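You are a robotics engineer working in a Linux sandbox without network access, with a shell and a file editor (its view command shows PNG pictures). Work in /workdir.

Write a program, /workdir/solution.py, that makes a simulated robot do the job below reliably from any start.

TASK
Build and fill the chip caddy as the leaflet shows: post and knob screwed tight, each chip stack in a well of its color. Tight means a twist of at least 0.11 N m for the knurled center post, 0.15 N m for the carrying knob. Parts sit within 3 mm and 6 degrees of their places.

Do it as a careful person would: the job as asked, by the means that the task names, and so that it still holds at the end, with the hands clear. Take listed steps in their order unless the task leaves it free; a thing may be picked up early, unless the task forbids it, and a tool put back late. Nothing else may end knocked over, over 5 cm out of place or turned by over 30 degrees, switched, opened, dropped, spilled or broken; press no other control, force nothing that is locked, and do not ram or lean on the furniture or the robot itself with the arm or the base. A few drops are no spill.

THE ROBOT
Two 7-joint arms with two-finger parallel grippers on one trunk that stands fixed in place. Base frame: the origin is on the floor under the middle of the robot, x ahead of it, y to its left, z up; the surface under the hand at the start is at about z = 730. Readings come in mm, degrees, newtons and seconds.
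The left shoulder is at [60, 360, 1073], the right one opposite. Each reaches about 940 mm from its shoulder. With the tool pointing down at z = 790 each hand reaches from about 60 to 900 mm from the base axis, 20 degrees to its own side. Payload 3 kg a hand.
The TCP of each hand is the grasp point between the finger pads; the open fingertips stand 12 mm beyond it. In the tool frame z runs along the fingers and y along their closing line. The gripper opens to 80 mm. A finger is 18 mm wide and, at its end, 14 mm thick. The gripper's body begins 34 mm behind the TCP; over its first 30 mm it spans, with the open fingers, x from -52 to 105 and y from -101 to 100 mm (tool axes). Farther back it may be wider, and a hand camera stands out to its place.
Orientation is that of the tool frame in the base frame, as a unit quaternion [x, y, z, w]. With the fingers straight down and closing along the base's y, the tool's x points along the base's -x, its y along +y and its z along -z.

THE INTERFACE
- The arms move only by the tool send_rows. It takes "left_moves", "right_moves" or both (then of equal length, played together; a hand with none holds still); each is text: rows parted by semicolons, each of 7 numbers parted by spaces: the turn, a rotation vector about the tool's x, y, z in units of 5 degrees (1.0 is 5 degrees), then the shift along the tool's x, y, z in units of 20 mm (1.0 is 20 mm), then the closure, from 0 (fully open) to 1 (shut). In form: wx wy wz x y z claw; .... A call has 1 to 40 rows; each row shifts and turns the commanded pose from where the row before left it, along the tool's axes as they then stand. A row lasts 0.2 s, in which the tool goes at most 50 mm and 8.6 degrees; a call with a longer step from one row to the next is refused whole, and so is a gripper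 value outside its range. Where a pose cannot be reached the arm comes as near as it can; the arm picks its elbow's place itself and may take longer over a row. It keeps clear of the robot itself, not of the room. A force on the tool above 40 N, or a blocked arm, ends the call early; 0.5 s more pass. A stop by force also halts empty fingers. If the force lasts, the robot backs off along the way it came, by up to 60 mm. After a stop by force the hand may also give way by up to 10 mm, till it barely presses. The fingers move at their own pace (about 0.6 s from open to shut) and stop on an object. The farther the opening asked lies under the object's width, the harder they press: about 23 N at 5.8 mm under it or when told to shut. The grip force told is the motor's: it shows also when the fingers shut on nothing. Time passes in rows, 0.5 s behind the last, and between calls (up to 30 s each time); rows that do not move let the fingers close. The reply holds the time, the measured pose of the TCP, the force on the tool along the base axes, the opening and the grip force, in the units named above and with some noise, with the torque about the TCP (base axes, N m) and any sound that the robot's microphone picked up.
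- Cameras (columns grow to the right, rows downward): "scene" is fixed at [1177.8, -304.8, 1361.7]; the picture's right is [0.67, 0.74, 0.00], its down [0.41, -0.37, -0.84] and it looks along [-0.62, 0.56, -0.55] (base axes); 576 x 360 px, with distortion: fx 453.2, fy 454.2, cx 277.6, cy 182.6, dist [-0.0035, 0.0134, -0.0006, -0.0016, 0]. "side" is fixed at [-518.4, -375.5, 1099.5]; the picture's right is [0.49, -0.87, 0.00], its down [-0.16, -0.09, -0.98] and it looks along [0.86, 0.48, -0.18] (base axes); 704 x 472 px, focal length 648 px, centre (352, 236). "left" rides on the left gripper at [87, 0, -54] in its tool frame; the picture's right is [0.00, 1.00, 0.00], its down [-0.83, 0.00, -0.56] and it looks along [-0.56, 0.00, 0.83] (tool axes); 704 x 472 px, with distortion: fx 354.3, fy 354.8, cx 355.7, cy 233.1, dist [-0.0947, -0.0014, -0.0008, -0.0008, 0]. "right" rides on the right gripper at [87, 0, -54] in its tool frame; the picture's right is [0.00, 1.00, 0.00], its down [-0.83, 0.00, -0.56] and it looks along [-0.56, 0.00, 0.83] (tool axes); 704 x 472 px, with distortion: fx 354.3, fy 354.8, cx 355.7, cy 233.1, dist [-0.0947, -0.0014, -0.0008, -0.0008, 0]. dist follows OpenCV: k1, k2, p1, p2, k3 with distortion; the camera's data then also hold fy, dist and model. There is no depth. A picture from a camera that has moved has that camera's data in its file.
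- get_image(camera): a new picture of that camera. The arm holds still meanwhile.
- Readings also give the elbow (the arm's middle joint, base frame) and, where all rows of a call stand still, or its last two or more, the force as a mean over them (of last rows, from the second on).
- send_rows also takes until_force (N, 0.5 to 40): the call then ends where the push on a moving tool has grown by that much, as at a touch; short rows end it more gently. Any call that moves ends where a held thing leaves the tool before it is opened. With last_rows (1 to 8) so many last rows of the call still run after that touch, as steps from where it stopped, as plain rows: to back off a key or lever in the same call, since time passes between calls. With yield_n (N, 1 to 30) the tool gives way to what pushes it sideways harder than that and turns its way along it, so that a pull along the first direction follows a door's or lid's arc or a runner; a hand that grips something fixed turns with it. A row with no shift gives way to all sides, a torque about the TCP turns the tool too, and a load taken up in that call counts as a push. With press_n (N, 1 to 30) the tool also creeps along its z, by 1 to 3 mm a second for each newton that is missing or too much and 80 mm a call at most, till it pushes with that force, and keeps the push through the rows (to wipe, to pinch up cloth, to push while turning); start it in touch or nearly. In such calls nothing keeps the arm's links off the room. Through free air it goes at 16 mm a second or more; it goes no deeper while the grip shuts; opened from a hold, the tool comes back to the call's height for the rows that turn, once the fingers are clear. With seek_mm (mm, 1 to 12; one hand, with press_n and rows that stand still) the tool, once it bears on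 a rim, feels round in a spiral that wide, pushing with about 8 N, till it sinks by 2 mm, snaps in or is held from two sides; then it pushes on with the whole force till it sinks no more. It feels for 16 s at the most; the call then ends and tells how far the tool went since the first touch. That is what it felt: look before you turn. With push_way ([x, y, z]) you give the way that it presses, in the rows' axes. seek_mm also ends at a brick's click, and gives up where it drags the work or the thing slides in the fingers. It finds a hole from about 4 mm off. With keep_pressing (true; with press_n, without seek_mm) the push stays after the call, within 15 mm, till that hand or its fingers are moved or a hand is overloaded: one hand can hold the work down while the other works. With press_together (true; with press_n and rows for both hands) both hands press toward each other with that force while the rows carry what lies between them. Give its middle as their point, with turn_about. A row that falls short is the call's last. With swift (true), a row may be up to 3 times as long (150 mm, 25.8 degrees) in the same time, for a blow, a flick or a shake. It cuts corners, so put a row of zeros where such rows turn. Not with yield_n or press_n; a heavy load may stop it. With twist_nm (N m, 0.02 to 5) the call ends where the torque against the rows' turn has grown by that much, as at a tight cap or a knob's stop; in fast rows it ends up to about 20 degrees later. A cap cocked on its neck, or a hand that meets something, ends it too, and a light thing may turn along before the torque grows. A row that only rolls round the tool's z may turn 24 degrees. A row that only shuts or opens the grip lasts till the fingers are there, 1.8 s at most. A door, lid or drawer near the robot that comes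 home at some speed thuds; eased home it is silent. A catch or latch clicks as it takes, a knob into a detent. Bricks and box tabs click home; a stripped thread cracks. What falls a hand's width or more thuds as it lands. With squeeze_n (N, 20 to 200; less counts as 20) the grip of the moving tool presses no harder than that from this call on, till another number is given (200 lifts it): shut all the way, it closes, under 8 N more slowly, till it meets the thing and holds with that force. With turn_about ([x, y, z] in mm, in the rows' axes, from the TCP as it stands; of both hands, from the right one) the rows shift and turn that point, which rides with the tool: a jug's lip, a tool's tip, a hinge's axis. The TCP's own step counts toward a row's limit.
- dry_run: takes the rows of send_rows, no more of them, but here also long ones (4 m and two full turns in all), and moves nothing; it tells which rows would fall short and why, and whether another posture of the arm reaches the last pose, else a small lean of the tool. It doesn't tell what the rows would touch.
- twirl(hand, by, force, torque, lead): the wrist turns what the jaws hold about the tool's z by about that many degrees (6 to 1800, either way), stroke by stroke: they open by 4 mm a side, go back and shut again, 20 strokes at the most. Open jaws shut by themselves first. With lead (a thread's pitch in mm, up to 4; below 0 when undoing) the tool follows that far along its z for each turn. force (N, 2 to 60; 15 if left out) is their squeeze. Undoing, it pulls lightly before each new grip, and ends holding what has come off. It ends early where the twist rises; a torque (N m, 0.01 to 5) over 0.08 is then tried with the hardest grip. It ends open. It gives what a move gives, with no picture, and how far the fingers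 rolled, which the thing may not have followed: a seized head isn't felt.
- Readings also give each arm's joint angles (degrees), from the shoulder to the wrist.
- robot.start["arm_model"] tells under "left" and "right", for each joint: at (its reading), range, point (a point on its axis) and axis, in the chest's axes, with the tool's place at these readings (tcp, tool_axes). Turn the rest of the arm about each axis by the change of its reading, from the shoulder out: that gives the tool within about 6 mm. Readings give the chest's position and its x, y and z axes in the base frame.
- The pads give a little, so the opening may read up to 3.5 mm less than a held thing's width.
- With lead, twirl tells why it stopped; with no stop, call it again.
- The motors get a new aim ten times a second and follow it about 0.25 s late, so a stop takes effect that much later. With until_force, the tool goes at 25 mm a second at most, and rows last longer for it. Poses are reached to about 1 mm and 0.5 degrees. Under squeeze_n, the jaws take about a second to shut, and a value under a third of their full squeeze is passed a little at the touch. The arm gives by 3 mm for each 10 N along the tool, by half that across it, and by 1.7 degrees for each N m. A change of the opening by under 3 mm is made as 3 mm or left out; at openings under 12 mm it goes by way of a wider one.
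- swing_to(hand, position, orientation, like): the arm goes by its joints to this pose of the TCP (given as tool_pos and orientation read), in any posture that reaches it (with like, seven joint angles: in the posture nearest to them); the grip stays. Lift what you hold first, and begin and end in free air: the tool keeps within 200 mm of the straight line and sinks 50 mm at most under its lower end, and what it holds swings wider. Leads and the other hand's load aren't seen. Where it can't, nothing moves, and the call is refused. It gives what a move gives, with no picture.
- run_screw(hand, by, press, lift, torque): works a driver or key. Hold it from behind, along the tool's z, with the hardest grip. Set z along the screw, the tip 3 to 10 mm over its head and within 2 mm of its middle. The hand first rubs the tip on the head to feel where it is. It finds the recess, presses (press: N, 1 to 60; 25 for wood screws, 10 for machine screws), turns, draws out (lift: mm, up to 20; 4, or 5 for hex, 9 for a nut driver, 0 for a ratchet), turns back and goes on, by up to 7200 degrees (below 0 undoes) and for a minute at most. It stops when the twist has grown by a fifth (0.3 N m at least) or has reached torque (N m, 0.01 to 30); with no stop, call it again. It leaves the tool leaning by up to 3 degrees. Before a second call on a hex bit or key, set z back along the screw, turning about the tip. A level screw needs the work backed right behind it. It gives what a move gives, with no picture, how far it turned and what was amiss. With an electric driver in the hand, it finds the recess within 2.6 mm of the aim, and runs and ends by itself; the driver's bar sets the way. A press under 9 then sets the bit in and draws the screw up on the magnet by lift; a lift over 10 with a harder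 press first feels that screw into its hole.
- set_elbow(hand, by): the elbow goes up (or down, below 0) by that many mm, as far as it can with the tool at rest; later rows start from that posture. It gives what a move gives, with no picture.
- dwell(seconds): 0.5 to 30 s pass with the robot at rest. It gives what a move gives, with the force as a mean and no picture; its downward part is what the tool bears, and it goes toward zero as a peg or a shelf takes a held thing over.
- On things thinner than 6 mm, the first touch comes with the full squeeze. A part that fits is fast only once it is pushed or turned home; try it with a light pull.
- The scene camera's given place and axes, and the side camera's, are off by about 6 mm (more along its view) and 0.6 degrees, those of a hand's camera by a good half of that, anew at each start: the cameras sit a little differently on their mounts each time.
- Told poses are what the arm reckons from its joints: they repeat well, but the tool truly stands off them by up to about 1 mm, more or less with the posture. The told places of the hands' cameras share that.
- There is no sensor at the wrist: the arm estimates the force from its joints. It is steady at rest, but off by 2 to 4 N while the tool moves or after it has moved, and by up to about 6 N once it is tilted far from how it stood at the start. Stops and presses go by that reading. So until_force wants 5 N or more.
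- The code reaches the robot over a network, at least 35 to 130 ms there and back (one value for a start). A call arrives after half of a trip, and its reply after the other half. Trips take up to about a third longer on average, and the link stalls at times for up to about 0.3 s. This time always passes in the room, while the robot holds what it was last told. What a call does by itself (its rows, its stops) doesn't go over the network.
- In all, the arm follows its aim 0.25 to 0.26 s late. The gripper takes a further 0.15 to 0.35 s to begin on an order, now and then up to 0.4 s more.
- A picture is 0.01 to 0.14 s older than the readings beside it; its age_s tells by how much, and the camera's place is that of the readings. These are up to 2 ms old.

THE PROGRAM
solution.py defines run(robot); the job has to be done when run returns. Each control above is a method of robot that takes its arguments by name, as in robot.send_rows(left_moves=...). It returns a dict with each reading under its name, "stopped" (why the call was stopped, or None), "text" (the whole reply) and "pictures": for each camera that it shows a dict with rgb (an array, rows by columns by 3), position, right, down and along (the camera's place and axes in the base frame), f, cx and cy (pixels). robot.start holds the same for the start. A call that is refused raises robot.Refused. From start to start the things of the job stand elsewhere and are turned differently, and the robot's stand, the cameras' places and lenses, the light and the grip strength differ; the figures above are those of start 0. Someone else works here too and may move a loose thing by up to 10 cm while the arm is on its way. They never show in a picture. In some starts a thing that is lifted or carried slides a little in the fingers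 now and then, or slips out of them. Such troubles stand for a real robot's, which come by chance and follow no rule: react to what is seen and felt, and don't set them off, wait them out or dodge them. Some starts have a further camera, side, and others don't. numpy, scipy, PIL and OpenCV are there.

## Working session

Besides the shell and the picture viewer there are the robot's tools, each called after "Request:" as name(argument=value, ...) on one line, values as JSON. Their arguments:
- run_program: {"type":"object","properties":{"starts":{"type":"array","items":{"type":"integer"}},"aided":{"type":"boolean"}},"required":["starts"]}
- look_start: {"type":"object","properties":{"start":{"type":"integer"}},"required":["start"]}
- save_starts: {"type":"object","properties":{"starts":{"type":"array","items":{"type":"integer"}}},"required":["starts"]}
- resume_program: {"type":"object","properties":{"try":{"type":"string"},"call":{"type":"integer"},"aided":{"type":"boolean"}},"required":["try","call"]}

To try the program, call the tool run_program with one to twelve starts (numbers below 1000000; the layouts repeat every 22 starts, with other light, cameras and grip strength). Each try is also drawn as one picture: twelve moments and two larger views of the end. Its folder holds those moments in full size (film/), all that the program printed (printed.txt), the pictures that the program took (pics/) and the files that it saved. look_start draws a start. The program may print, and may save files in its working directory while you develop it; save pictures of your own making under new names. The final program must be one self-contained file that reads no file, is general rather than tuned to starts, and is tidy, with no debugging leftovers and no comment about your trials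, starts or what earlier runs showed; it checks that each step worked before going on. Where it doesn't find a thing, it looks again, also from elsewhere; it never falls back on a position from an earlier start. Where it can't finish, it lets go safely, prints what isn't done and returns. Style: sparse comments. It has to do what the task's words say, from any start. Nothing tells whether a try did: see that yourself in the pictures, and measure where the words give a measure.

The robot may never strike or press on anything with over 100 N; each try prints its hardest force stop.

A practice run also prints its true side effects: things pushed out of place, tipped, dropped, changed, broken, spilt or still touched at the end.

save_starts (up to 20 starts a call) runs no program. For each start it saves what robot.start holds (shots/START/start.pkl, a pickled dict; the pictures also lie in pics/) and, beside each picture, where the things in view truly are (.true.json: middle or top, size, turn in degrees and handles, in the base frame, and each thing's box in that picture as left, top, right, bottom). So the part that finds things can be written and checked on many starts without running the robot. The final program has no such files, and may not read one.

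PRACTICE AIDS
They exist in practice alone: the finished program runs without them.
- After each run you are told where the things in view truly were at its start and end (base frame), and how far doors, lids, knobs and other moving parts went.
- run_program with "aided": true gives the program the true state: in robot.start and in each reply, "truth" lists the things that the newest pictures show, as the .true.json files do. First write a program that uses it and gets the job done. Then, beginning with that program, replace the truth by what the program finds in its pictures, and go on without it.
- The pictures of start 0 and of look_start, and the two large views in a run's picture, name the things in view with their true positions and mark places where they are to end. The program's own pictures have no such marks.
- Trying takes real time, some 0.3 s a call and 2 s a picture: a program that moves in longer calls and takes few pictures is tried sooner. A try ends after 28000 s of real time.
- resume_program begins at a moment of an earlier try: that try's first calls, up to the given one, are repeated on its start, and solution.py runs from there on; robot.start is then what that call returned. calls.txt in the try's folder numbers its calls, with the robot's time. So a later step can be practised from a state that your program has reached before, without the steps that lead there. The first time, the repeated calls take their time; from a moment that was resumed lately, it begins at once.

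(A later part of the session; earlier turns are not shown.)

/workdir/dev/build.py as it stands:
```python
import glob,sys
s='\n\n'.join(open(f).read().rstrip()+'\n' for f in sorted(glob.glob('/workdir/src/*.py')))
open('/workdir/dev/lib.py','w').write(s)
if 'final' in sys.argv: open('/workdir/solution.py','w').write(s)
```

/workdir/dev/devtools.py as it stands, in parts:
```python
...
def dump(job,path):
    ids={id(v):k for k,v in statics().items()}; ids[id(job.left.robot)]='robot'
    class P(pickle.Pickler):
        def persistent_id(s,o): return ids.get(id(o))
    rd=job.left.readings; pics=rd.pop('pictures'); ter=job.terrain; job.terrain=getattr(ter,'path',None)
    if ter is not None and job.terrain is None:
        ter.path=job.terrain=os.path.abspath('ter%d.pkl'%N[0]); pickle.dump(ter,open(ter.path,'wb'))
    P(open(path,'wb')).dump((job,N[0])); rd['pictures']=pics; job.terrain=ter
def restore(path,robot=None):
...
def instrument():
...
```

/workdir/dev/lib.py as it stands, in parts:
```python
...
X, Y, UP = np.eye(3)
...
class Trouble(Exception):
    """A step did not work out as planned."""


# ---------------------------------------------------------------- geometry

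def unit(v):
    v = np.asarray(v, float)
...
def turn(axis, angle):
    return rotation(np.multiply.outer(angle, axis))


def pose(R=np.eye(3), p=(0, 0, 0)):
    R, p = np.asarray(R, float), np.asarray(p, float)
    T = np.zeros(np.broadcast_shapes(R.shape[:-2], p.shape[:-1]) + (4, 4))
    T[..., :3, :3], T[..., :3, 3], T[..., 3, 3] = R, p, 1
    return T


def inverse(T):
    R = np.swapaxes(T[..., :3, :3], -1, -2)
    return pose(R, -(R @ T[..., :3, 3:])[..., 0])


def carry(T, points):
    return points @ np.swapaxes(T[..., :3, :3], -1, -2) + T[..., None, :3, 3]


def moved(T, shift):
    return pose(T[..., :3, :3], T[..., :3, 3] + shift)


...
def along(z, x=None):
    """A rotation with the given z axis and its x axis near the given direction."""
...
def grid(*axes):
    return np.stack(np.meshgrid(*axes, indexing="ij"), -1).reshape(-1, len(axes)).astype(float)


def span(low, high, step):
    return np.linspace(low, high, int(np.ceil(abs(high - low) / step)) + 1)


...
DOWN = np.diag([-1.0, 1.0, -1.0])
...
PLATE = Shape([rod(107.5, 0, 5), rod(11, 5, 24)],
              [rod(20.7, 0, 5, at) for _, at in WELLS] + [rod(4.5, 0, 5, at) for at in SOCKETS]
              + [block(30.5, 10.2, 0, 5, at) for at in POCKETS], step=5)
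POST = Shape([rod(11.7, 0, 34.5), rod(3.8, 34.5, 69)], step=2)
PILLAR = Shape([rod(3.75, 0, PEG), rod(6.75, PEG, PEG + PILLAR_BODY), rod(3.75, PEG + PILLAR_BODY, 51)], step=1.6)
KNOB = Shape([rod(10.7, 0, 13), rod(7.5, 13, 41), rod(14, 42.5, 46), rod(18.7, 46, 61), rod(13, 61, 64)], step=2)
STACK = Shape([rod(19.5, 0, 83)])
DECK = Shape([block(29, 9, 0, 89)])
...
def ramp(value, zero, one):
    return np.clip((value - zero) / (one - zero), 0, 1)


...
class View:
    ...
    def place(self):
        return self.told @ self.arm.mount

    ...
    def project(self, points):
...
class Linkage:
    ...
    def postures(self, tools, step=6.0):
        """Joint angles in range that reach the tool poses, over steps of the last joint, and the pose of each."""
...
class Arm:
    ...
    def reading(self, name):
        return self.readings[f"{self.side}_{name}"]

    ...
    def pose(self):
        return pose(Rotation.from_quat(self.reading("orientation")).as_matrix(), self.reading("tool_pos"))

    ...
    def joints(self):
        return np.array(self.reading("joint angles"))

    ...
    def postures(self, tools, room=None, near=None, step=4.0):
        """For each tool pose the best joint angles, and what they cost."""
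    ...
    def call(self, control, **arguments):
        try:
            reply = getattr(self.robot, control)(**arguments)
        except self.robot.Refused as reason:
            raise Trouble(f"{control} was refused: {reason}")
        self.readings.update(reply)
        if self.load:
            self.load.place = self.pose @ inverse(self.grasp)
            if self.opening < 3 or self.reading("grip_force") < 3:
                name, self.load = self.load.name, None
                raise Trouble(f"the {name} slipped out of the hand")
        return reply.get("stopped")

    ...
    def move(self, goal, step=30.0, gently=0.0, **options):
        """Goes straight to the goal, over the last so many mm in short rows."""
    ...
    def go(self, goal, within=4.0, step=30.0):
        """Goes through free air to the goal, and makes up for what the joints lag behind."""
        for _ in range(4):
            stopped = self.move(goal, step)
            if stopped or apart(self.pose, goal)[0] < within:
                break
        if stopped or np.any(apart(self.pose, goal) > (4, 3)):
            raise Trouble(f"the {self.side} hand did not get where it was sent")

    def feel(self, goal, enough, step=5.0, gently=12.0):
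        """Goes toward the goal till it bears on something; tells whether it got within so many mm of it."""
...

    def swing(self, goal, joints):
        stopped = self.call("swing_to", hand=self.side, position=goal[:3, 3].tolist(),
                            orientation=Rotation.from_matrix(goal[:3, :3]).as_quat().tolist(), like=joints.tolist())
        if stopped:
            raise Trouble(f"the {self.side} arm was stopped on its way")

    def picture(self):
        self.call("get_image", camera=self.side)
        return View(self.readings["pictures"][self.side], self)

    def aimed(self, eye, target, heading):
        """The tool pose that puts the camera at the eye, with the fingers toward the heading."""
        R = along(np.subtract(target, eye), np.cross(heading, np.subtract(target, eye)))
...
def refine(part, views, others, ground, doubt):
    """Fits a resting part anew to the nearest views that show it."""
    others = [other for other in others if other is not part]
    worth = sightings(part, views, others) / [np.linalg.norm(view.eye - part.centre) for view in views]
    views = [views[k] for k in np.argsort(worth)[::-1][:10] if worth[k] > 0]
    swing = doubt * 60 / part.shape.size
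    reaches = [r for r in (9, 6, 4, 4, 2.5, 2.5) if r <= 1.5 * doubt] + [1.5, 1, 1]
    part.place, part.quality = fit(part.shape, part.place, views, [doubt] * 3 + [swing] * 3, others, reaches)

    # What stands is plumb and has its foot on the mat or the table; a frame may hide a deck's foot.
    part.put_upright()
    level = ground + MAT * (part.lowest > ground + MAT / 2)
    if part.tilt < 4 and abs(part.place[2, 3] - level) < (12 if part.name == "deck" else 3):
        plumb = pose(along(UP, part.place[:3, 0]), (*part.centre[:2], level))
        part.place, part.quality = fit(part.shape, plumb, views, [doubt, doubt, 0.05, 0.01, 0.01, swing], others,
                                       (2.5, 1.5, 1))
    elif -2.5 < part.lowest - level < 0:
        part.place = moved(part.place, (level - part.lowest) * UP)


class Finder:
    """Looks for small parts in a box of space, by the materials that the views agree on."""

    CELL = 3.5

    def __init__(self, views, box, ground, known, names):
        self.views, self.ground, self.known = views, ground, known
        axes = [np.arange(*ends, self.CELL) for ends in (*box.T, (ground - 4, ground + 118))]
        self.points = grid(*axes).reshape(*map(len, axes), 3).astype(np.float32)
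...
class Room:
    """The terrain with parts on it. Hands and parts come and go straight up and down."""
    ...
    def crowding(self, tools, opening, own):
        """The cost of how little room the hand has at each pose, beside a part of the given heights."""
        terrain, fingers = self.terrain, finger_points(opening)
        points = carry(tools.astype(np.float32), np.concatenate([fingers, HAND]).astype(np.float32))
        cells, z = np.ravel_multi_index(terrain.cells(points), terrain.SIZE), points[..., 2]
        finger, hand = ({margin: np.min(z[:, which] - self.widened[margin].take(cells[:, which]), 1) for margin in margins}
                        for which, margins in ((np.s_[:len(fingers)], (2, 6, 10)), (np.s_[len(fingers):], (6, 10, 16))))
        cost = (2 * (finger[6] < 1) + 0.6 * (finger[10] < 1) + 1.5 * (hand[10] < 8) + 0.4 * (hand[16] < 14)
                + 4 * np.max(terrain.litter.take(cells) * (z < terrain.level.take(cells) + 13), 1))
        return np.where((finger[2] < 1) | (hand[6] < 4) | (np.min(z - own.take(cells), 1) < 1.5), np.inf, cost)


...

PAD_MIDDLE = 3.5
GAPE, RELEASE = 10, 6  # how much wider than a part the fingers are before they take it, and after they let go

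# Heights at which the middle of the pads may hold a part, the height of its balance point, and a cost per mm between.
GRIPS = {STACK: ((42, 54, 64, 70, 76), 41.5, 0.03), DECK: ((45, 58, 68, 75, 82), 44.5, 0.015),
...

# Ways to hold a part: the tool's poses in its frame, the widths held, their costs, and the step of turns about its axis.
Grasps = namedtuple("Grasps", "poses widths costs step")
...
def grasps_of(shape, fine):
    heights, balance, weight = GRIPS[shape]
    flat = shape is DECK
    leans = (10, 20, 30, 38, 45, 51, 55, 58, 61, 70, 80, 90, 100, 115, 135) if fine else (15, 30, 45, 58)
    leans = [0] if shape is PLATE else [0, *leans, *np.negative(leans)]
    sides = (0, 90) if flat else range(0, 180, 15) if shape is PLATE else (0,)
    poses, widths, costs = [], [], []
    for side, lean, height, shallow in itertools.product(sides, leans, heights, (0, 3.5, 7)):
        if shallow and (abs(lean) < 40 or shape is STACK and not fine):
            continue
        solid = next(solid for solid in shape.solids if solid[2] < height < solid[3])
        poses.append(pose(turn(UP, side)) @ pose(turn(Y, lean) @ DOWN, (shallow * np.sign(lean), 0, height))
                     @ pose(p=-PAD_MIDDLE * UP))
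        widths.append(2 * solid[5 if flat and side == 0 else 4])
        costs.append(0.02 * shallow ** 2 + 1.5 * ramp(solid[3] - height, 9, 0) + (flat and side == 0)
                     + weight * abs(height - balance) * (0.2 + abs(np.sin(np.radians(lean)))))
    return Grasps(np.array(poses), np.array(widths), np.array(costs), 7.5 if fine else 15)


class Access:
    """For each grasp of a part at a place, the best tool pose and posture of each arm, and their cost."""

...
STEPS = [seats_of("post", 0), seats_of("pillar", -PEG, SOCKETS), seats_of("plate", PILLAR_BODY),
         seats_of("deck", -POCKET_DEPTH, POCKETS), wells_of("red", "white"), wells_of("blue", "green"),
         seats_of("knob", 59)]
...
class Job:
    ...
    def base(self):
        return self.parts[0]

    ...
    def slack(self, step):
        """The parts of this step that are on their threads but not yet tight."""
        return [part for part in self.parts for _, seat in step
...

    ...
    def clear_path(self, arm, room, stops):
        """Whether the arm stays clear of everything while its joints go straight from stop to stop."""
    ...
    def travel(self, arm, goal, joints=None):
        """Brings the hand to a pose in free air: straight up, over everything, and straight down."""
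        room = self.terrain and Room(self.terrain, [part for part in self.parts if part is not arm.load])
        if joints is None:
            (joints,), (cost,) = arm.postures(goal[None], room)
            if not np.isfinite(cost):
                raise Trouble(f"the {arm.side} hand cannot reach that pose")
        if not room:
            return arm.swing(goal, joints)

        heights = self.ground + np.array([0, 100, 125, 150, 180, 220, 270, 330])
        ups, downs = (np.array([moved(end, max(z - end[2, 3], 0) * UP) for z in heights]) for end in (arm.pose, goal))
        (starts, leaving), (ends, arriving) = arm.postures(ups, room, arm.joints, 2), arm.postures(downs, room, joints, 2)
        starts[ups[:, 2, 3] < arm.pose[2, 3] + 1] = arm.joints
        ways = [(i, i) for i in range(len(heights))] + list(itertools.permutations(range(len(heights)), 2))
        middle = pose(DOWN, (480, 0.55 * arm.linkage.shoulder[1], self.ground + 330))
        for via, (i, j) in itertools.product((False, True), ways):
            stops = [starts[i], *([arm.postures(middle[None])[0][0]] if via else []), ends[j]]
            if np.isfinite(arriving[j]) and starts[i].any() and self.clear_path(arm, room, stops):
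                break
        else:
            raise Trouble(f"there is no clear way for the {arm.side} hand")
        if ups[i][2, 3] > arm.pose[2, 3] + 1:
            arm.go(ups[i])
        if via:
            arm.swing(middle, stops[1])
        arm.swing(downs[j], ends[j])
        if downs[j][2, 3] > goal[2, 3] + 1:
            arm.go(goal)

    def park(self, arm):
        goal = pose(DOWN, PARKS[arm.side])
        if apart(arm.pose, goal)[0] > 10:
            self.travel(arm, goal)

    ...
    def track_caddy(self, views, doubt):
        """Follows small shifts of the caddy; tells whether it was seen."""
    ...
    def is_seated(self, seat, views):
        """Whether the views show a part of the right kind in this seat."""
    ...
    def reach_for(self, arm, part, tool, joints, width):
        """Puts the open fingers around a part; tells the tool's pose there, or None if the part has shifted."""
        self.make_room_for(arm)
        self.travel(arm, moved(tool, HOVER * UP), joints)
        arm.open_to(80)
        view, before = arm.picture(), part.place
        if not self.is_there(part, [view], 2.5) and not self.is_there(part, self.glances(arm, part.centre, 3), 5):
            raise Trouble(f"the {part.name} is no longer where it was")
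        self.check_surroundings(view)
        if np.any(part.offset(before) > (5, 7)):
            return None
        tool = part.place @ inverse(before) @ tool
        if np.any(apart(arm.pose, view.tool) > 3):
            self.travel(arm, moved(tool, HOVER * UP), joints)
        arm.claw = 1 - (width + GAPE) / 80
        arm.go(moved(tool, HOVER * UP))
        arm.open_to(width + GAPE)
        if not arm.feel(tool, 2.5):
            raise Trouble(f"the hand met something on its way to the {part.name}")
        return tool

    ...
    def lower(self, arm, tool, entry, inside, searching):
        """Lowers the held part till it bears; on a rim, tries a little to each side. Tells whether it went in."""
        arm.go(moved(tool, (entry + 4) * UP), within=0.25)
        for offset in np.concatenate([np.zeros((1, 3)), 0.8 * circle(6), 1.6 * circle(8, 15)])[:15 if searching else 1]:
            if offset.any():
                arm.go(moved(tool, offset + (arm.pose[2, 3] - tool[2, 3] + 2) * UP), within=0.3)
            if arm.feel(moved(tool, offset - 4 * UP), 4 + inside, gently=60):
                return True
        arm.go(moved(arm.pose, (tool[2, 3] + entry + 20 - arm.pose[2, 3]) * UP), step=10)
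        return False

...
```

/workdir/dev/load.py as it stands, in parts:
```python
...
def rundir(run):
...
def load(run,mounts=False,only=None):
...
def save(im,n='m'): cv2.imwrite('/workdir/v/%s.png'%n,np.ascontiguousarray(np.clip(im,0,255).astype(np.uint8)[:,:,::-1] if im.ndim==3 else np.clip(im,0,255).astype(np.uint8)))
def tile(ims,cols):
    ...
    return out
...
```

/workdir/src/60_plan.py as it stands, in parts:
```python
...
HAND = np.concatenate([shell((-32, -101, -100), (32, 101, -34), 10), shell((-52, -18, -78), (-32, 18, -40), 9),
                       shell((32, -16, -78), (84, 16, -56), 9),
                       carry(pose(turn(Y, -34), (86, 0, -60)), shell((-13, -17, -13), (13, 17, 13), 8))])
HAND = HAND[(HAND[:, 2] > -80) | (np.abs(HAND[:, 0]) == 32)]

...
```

View /workdir/v/m.png

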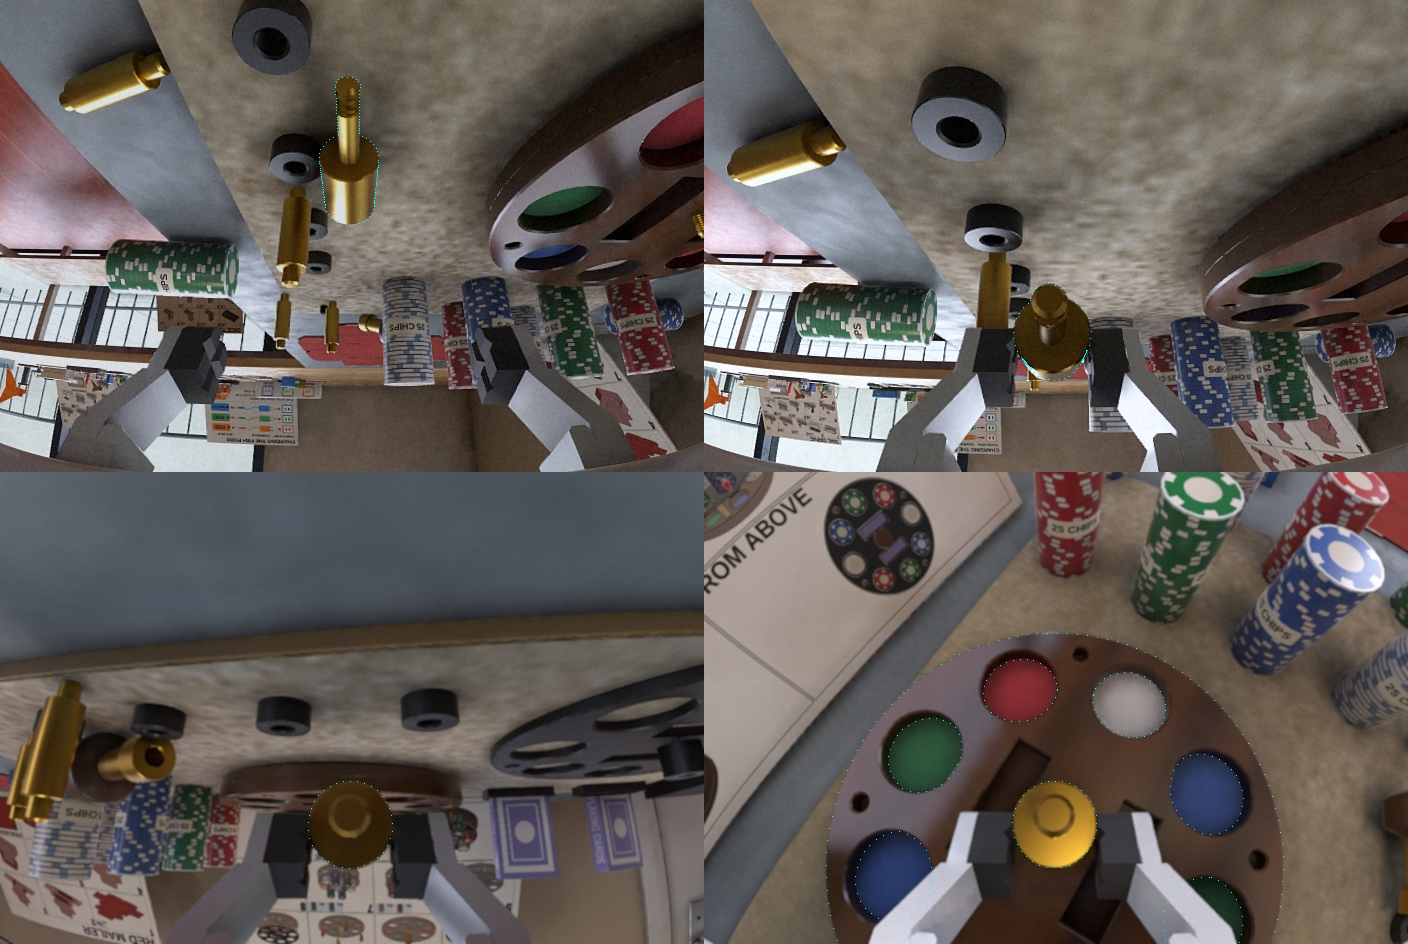

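```bash
cd /workdir/dev && cat > t_pad.py <<'E'
from load import *
from lib import *
vs,_=load('014_start37',mounts=True,only=[54,59]); meta={m['n']:m for m in map(json.loads,open(rundir('014_start37')+'/views.jsonl'))}
ims=[]
for v in vs:
    v.arm.mount=np.array(meta[v.n]['mount'])
    for side in (1,-1):
        if v.opening<50 and side<0: continue
        c=v.project(carry(v.tool,np.array([[0,side*v.opening/2*(v.opening>50),3.5]])))[0]; s=6 if v.opening>50 else 3.2
        M=np.array([[s,0,250-c[0]*s],[0,s,250-c[1]*s]]); im=cv2.warpAffine(v.rgb,M,(500,500),flags=cv2.INTER_CUBIC); im=(255*(im/255)**0.6).astype(np.uint8)
        if side>0:
          for (x0,x1,z0,z1) in [(a,a+6,b,b+h) for a in(-8.5,2.5) for b,h in((6,6),(-5,7))]:
            P=v.project(carry(v.tool,np.array([[x,side*v.opening/2,z] for x,z in((x0,z0),(x1,z0),(x1,z1),(x0,z1))])))*s+M[:,2]
            cv2.polylines(im,[P.round().astype(np.int32)],True,(0,255,255),1)
        ims.append(im)
save(tile(ims,3))
E
python3 t_pad.py
```

```text
(no output)
```

View /workdir/v/m.png

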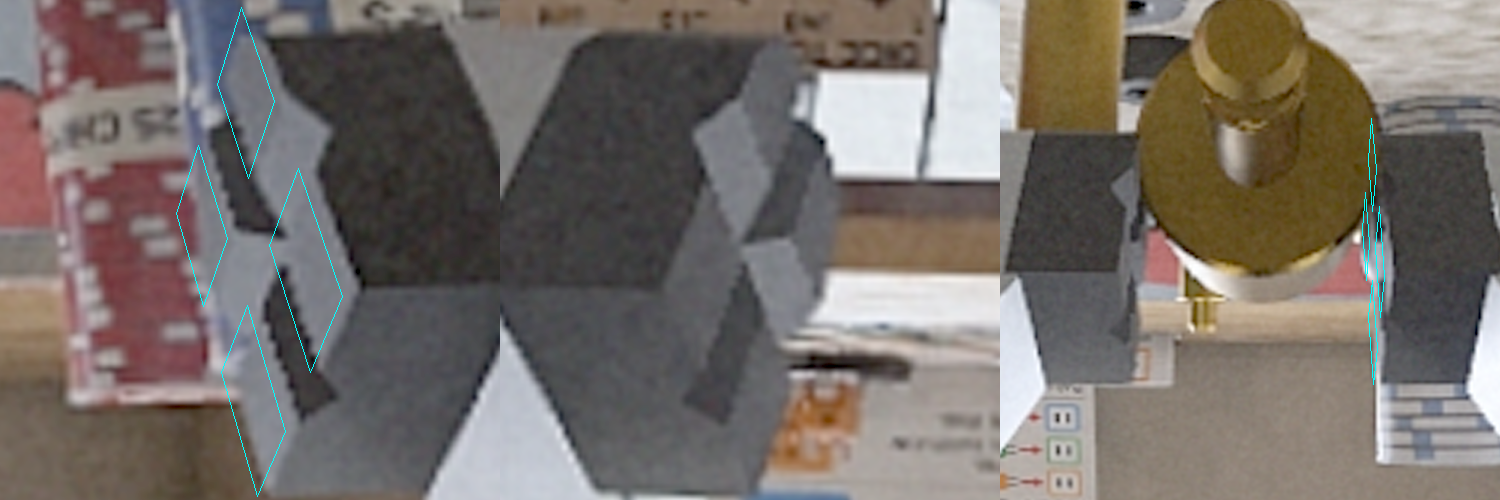

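```bash
cd /workdir && python3 - <<'E'
p='/workdir/src/65_moves.py'; s=open(p).read()
old=s[s.index("    poses, widths, costs = [], [], []"):s.index("    return Grasps(np.array(poses)")]
new='''    poses, widths, costs = [], [], []
    for side, lean, height in itertools.product(sides, leans, heights):
        sine, cosine = np.abs([np.sin(np.radians(lean)), np.cos(np.radians(lean))])
        solid = next(solid for solid in shape.solids if solid[2] < height < solid[3])
        axis = np.outer(np.arange(solid[2], solid[3], 0.25), UP)
        deepest = PAD * (sine + cosine)
        for bite in [deepest] + [bite for bite in bites if bite < deepest - 1 and abs(lean) > 35]:
            pads = pose(turn(Y, lean) @ DOWN, ((deepest - bite) * np.sign(lean), 0, height))
            touching = 0.25 * np.sum(np.abs(carry(inverse(pads), axis)).max(1) < PAD)
            if touching > 8:
                poses.append(pose(turn(UP, side)) @ pads @ pose(p=-PAD_MIDDLE * UP))
                widths.append(2 * solid[5 if flat and side == 0 else 4])
                costs.append(4 * ramp(touching, 16, 8) ** 2 + 3 * ramp(bite, 11, 6) ** 2 * (bite < deepest) + (flat and side == 0)
                             + weight * abs(height - balance) * (0.2 + sine))
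'''
s=s.replace(old,new)
s=s.replace("heights, balance, weight = GRIPS[shape]","heights, bites, balance, weight = GRIPS[shape]")
s=s.replace("PAD_MIDDLE = 3.5\n","PAD, PAD_MIDDLE = 8.5, 3.5  # half the size of a finger's pad, and its place along the tool\n")
old=s[s.index("# Heights at which the middle"):s.index("# Ways to hold a part")]
new='''# For each shape: the heights at which the pads may hold it, how far past its axis they may reach instead of all the
# way, the height of its balance point, and a cost per mm from there.
GRIPS = {STACK: ((42, 54, 64, 70, 76), (8,), 41.5, 0.03), DECK: ((45, 58, 68, 75, 80), (7.5,), 44.5, 0.015),
         PILLAR: ((25, 30, 34, 37), (6,), 25.5, 0), POST: ((18, 23, 26, 29), (10, 8), 20, 0),
         KNOB: ((51, 53.5), (9,), 35, 0), PLATE: ((16.5,), (), 3, 0)}


'''
s=s.replace(old,new)
s=s.replace("(15, 30, 45, 58)","(15, 30, 45, 58, 90)")
open(p,'w').write(s)

p='/workdir/src/60_plan.py'; s=open(p).read()
s=s.replace("cost = (2 * (finger[6] < 1) + 0.6 * (finger[10] < 1)","cost = (2 * (finger[6] < 0) + 0.6 * (finger[10] < 0)").replace("(finger[2] < 1) |","(finger[2] < 0) |")
open(p,'w').write(s)

p='/workdir/src/50_find.py'; s=open(p).read()
old=s[s.index("    elif -2.5 < part.lowest"):s.index("class Finder")]
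new='''    elif -3 < part.lowest - level < 1.5:
        if abs(part.tilt - 90) < 2.5 and part.shape is not KNOB:
            R = along(part.place[:3, 2] * (1, 1, 0), part.place[:3, 0])
            part.place = pose(R, part.centre - R @ part.shape.middle)
        part.place = moved(part.place, (level - part.lowest) * UP)


'''
s=s.replace(old,new); open(p,'w').write(s)

p='/workdir/src/70_job.py'; s=open(p).read()
old=s[s.index("        heights = self.ground + np.array([0, 100"):s.index("    def park(self")]
new='''        middle = pose(DOWN, (480, 0.55 * arm.linkage.shoulder[1], self.ground + 330))
        heights = self.ground + np.array([125, 150, 180, 220, 270, 330])
        for via, z in itertools.product(([], [middle]), heights):
            start, end = (moved(tool, max(z - tool[2, 3], 0) * UP) for tool in (arm.pose, goal))
            stops = [arm.postures(start[None], room, arm.joints, 2), *[arm.postures(tool[None]) for tool in via],
                     arm.postures(end[None], room, joints, 2)]
            stops = [found[0] for found, cost in stops if np.isfinite(cost[0])]
            if len(stops) == len(via) + 2 and self.clear_path(arm, room, stops):
                if start[2, 3] > arm.pose[2, 3] + 2:
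                    arm.go(start)
                if all(arm.swing(tool, stop) for tool, stop in zip(via + [end], stops[1:])):
                    return arm.go(goal, step=20) if end[2, 3] > goal[2, 3] + 1 else None
        raise Trouble(f"there is no clear way for the {arm.side} hand")

'''
s=s.replace(old,new)
s=s.replace("            return arm.swing(goal, joints)\n","            if not arm.swing(goal, joints):\n                raise Trouble(f\"there is no clear way for the {arm.side} hand\")\n            return\n")
s=s.replace("        if not arm.feel(tool, 2.5):","        if not arm.feel(moved(tool, -UP), 3.5):")
s=s.replace("within=0.25)","within=0.9)").replace("within=0.3)","within=0.9)")
open(p,'w').write(s)

p='/workdir/src/40_arm.py'; s=open(p).read()
old=s[s.index("    def swing(self"):s.index("    def picture(self")]
new='''    def swing(self, goal, joints):
        """Goes by the joints; tells whether the robot found a way."""
        try:
            stopped = self.call("swing_to", hand=self.side, position=goal[:3, 3].tolist(), like=joints.tolist(),
                                orientation=Rotation.from_matrix(goal[:3, :3]).as_quat().tolist())
        except Refusal:
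            return False
        if stopped:
            raise Trouble(f"the {self.side} arm was stopped on its way")
        return True

'''
s=s.replace(old,new).replace('raise Trouble(f"{control} was refused','raise Refusal(f"{control} was refused')
s=s.replace('''        for _ in range(4):
            stopped = self.move(goal, step)''','''        for _ in range(2):
            stopped = self.move(goal, step)''')
open(p,'w').write(s)
p='/workdir/src/00_head.py'; s=open(p).read()
s=s.replace('''    """A step did not work out as planned."""
''','''    """A step did not work out as planned."""


class Refusal(Trouble):
    """The robot refused a call."""
''')
open(p,'w').write(s)
E
python3 dev/build.py
cat > solution.py <<'E'
import sys; sys.path.insert(0,'/workdir/dev')
import lib, devtools as D
from lib import *
def run(robot):
    D.instrument()
    job=D.restore('/workdir/runs/014_start22/ck71.pkl',robot)
    part=job.slack(STEPS[0])[0]; arm=job.left
    g=Grasps((pose(DOWN,(0,0,27))@pose(p=-3.5*UP))[None],np.array([23.4]),np.zeros(1),15)
    (c,),(tool,),(q,)=Access(part,Room(job.terrain,[p for p in job.parts if p is not part]),[arm],True,g).ways[arm]
    print(c,q)
    tool=job.reach_for(arm,part,tool,q,23.4)
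    def show(l): print(l,D.N[0],np.array(arm.reading('tool_pos')),arm.reading('ft_force'),arm.reading('torque'),arm.joints[6],{k:v for k,v in arm.readings.items() if k in('fingers rolled','strokes','stopped')})
    show('at')
    D.dump(job,'ck%d.pkl'%D.N[0])
    arm.call('twirl',hand='left',by=1800,force=15,torque=0.06,lead=1.25); show('twirl')
    arm.claw=1-arm.opening/80
    D.dump(job,'ck%d.pkl'%D.N[0])
    v=arm.picture(); job.track_caddy([v],6); job.is_seated(part,[v])
    print(D.six(job.base.place),D.six(part.place))
E
```

```text
(no output)
```

Request:
resume_program(try="014_start22", call=71)

```text
start 22: the program crashed; ended at 136 s after 7 calls; force stops 0; side effects: cc post is still touched; picture: runs/015_start22/film.png
truly, at the start (base frame, mm): caddy base middle [588.0, 255.0, 755.0], turned 0.0 degrees; brass pillar middle [779.0, 6.0, 755.0], turned 14.0 degrees; brass pillar middle [650.0, 22.0, 764.0], turned 4.0 degrees; brass pillar middle [740.0, 20.0, 764.0], turned -178.0 degrees; brass pillar middle [743.0, 82.0, 764.0], turned 49.0 degrees; guide plate middle [370.0, 127.0, 751.0], turned 0.0 degrees; white chip stack middle [852.0, 267.0, 780.0], turned -54.0 degrees; red chip stack middle [751.0, 343.0, 780.0], turned 47.0 degrees; green chip stack middle [855.0, 96.0, 780.0], turned 84.0 degrees; blue chip stack middle [751.0, 199.0, 780.0], turned 141.0 degrees; white chip stack middle [751.0, 127.0, 780.0], turned -172.0 degrees; red chip stack middle [824.0, 199.0, 780.0], turned -125.0 degrees; green chip stack middle [751.0, 271.0, 780.0], turned -78.0 degrees; blue chip stack middle [857.0, 367.0, 780.0], turned -3.0 degrees; purple card deck middle [295.0, 358.0, 783.0], turned 157.0 degrees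; purple card deck middle [411.0, 320.0, 783.0], turned 0.0 degrees
truly, at the end (base frame, mm): caddy base middle [587.0, 255.0, 755.0], turned 0.0 degrees; brass pillar middle [779.0, 6.0, 755.0], turned 14.0 degrees; brass pillar middle [650.0, 22.0, 764.0], turned 3.0 degrees; brass pillar middle [740.0, 20.0, 764.0], turned -178.0 degrees; brass pillar middle [743.0, 82.0, 764.0], turned 49.0 degrees; guide plate middle [370.0, 127.0, 751.0], turned 0.0 degrees; white chip stack middle [852.0, 267.0, 780.0], turned -54.0 degrees; red chip stack middle [751.0, 343.0, 780.0], turned 47.0 degrees; green chip stack middle [855.0, 96.0, 780.0], turned 84.0 degrees; blue chip stack middle [751.0, 199.0, 780.0], turned 141.0 degrees; white chip stack middle [751.0, 127.0, 780.0], turned -172.0 degrees; red chip stack middle [824.0, 199.0, 780.0], turned -125.0 degrees; green chip stack middle [751.0, 271.0, 780.0], turned -78.0 degrees; blue chip stack middle [857.0, 367.0, 780.0], turned -3.0 degrees; purple card deck middle [295.0, 358.0, 783.0], turned 157.0 degrees; purple card deck middle [411.0, 320.0, 783.0], turned 0.0 degrees
0.41179624039823354 [  -9.8   28.4   19.1  128.3  -20.8   26.1 -109. ]
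Traceback (most recent call last):
  File "solution.py", line 11, in run
    tool=job.reach_for(arm,part,tool,q,23.4)
  File "/workdir/dev/lib.py", line 1568, in reach_for
    raise Trouble(f"the hand met something on its way to the {part.name}")
lib.Trouble: the hand met something on its way to the post
```

```bash
cd /workdir && cut -c1-200 runs/015_start22/log.txt; cat runs/015_start22/calls.txt | tail -4; wc -l dev/lib.py
```

```text
 72 l send_ n2  t125 p=[577.2 248.6 910.9] F=[-1.1, 0.0, 0.1] w=79.9/0.1   (2s)
 73 l swing n0  t128 p=[586.6 253.3 911.1] F=[-0.1, -1.0, -1.2] w=79.9/0.1   (3s)
 74 l send_ n3  t129 p=[586.9 254.3 866. ] F=[1.2, 0.8, -0.3] w=79.9/0.1   (2s)
 75 l pic
   there post True q0.78 col0.73 c=[587.2 253.9 799.4] tilt0.1 moved=[ 0.7  0.2 -0.6] 0.1deg err=
 76 l send_ n1  t131 p=[586.6 253.8 865.5] F=[0.0, -0.7, 0.8] w=33.5/0.1   (2s)
 77 l send_ n20 {'until_force': 6} t135 p=[586.7 253.2 801. ] F=[0.1, -1.7, 0.0] w=33.5/0.0 stopped in row 19 (left hand): the force on the tool changed by as much as   (6s)
 78 l send_ n5 {'until_force': 6} t136 p=[586.9 253.2 801. ] F=[0.1, -1.0, -0.5] w=33.5/0.2 stopped in row 3 (left hand): the force on the tool changed by as much as w  (4s)
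75 129.4 s get_image
76 130.8 s send_rows
77 135.2 s send_rows
78 136.3 s send_rows
1702 dev/lib.py
```

```bash
cd /workdir && python3 - <<'E'
p='/workdir/src/60_plan.py'; s=open(p).read()
s=s.replace("HAND = HAND[(HAND[:, 2] > -80) | (np.abs(HAND[:, 0]) == 32)]","HAND = np.concatenate([HAND[(HAND[:, 2] > -80) | (np.abs(HAND[:, 0]) == 32)], grid(span(-32, 32, 4), [0], [-34])])")
open(p,'w').write(s)
p='/workdir/src/65_moves.py'; s=open(p).read()
s=s.replace("POST: ((18, 23, 26, 29), (10, 8)","POST: ((18, 23, 26, 29, 33.8), (10, 8)")
open(p,'w').write(s)
E
python3 dev/build.py; sed -i 's/(0,0,27)/(0,0,33.8)/' solution.py
```

```text
(no output)
```

Request:
resume_program(try="014_start22", call=71)

```text
start 22: the program ran to its end; ended at 195 s after 8 calls; force stops 0; side effects: none; picture: runs/016_start22/film.png
truly, at the start (base frame, mm): caddy base middle [588.0, 255.0, 755.0], turned 0.0 degrees; brass pillar middle [779.0, 6.0, 755.0], turned 14.0 degrees; brass pillar middle [650.0, 22.0, 764.0], turned 4.0 degrees; brass pillar middle [740.0, 20.0, 764.0], turned -178.0 degrees; brass pillar middle [743.0, 82.0, 764.0], turned 49.0 degrees; guide plate middle [370.0, 127.0, 751.0], turned 0.0 degrees; white chip stack middle [852.0, 267.0, 780.0], turned -54.0 degrees; red chip stack middle [751.0, 343.0, 780.0], turned 47.0 degrees; green chip stack middle [855.0, 96.0, 780.0], turned 84.0 degrees; blue chip stack middle [751.0, 199.0, 780.0], turned 141.0 degrees; white chip stack middle [751.0, 127.0, 780.0], turned -172.0 degrees; red chip stack middle [824.0, 199.0, 780.0], turned -125.0 degrees; green chip stack middle [751.0, 271.0, 780.0], turned -78.0 degrees; blue chip stack middle [857.0, 367.0, 780.0], turned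 -3.0 degrees; purple card deck middle [295.0, 358.0, 783.0], turned 157.0 degrees; purple card deck middle [411.0, 320.0, 783.0], turned 0.0 degrees
truly, at the end (base frame, mm): caddy base middle [586.0, 255.0, 755.0], turned 0.0 degrees; brass pillar middle [779.0, 6.0, 755.0], turned 14.0 degrees; brass pillar middle [650.0, 22.0, 764.0], turned 3.0 degrees; brass pillar middle [740.0, 20.0, 764.0], turned -178.0 degrees; brass pillar middle [743.0, 82.0, 764.0], turned 49.0 degrees; guide plate middle [370.0, 127.0, 751.0], turned 0.0 degrees; white chip stack middle [852.0, 267.0, 780.0], turned -54.0 degrees; red chip stack middle [751.0, 343.0, 780.0], turned 47.0 degrees; green chip stack middle [855.0, 96.0, 780.0], turned 84.0 degrees; blue chip stack middle [751.0, 199.0, 780.0], turned 141.0 degrees; white chip stack middle [751.0, 127.0, 780.0], turned -172.0 degrees; red chip stack middle [824.0, 199.0, 780.0], turned -125.0 degrees; green chip stack middle [751.0, 271.0, 780.0], turned -78.0 degrees; blue chip stack middle [857.0, 367.0, 780.0], turned -3.0 degrees; purple card deck middle [295.0, 358.0, 783.0], turned 157.0 degrees; purple card deck middle [411.0, 320.0, 783.0], turned 0.0 degrees
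0.39026754549717124 [ -10.9   27.6   20.3  128.5  -20.8   26.9 -109. ]
at 77 [587.5 253.9 801. ] [-0.9, -0.5, -0.6] [-0.02, -0.06, 0.1] -106.5 {'stopped': "stopped in row 20 (left hand): the force on the tool changed by as much as was asked; the commanded pose now lies on the row's line, as far along as the tool got"}
twirl 78 [586.1 253.6 799.9] [0.2, -1.2, -0.7] [0.08, 0.04, 0.04] -93.6 {'stopped': None, 'fingers rolled': 348.0, 'strokes': 10}
[586.  253.4 759.6  -0.   -0.    0. ] [585.8 253.5 763.6  -0.5   0.3   0. ]
```

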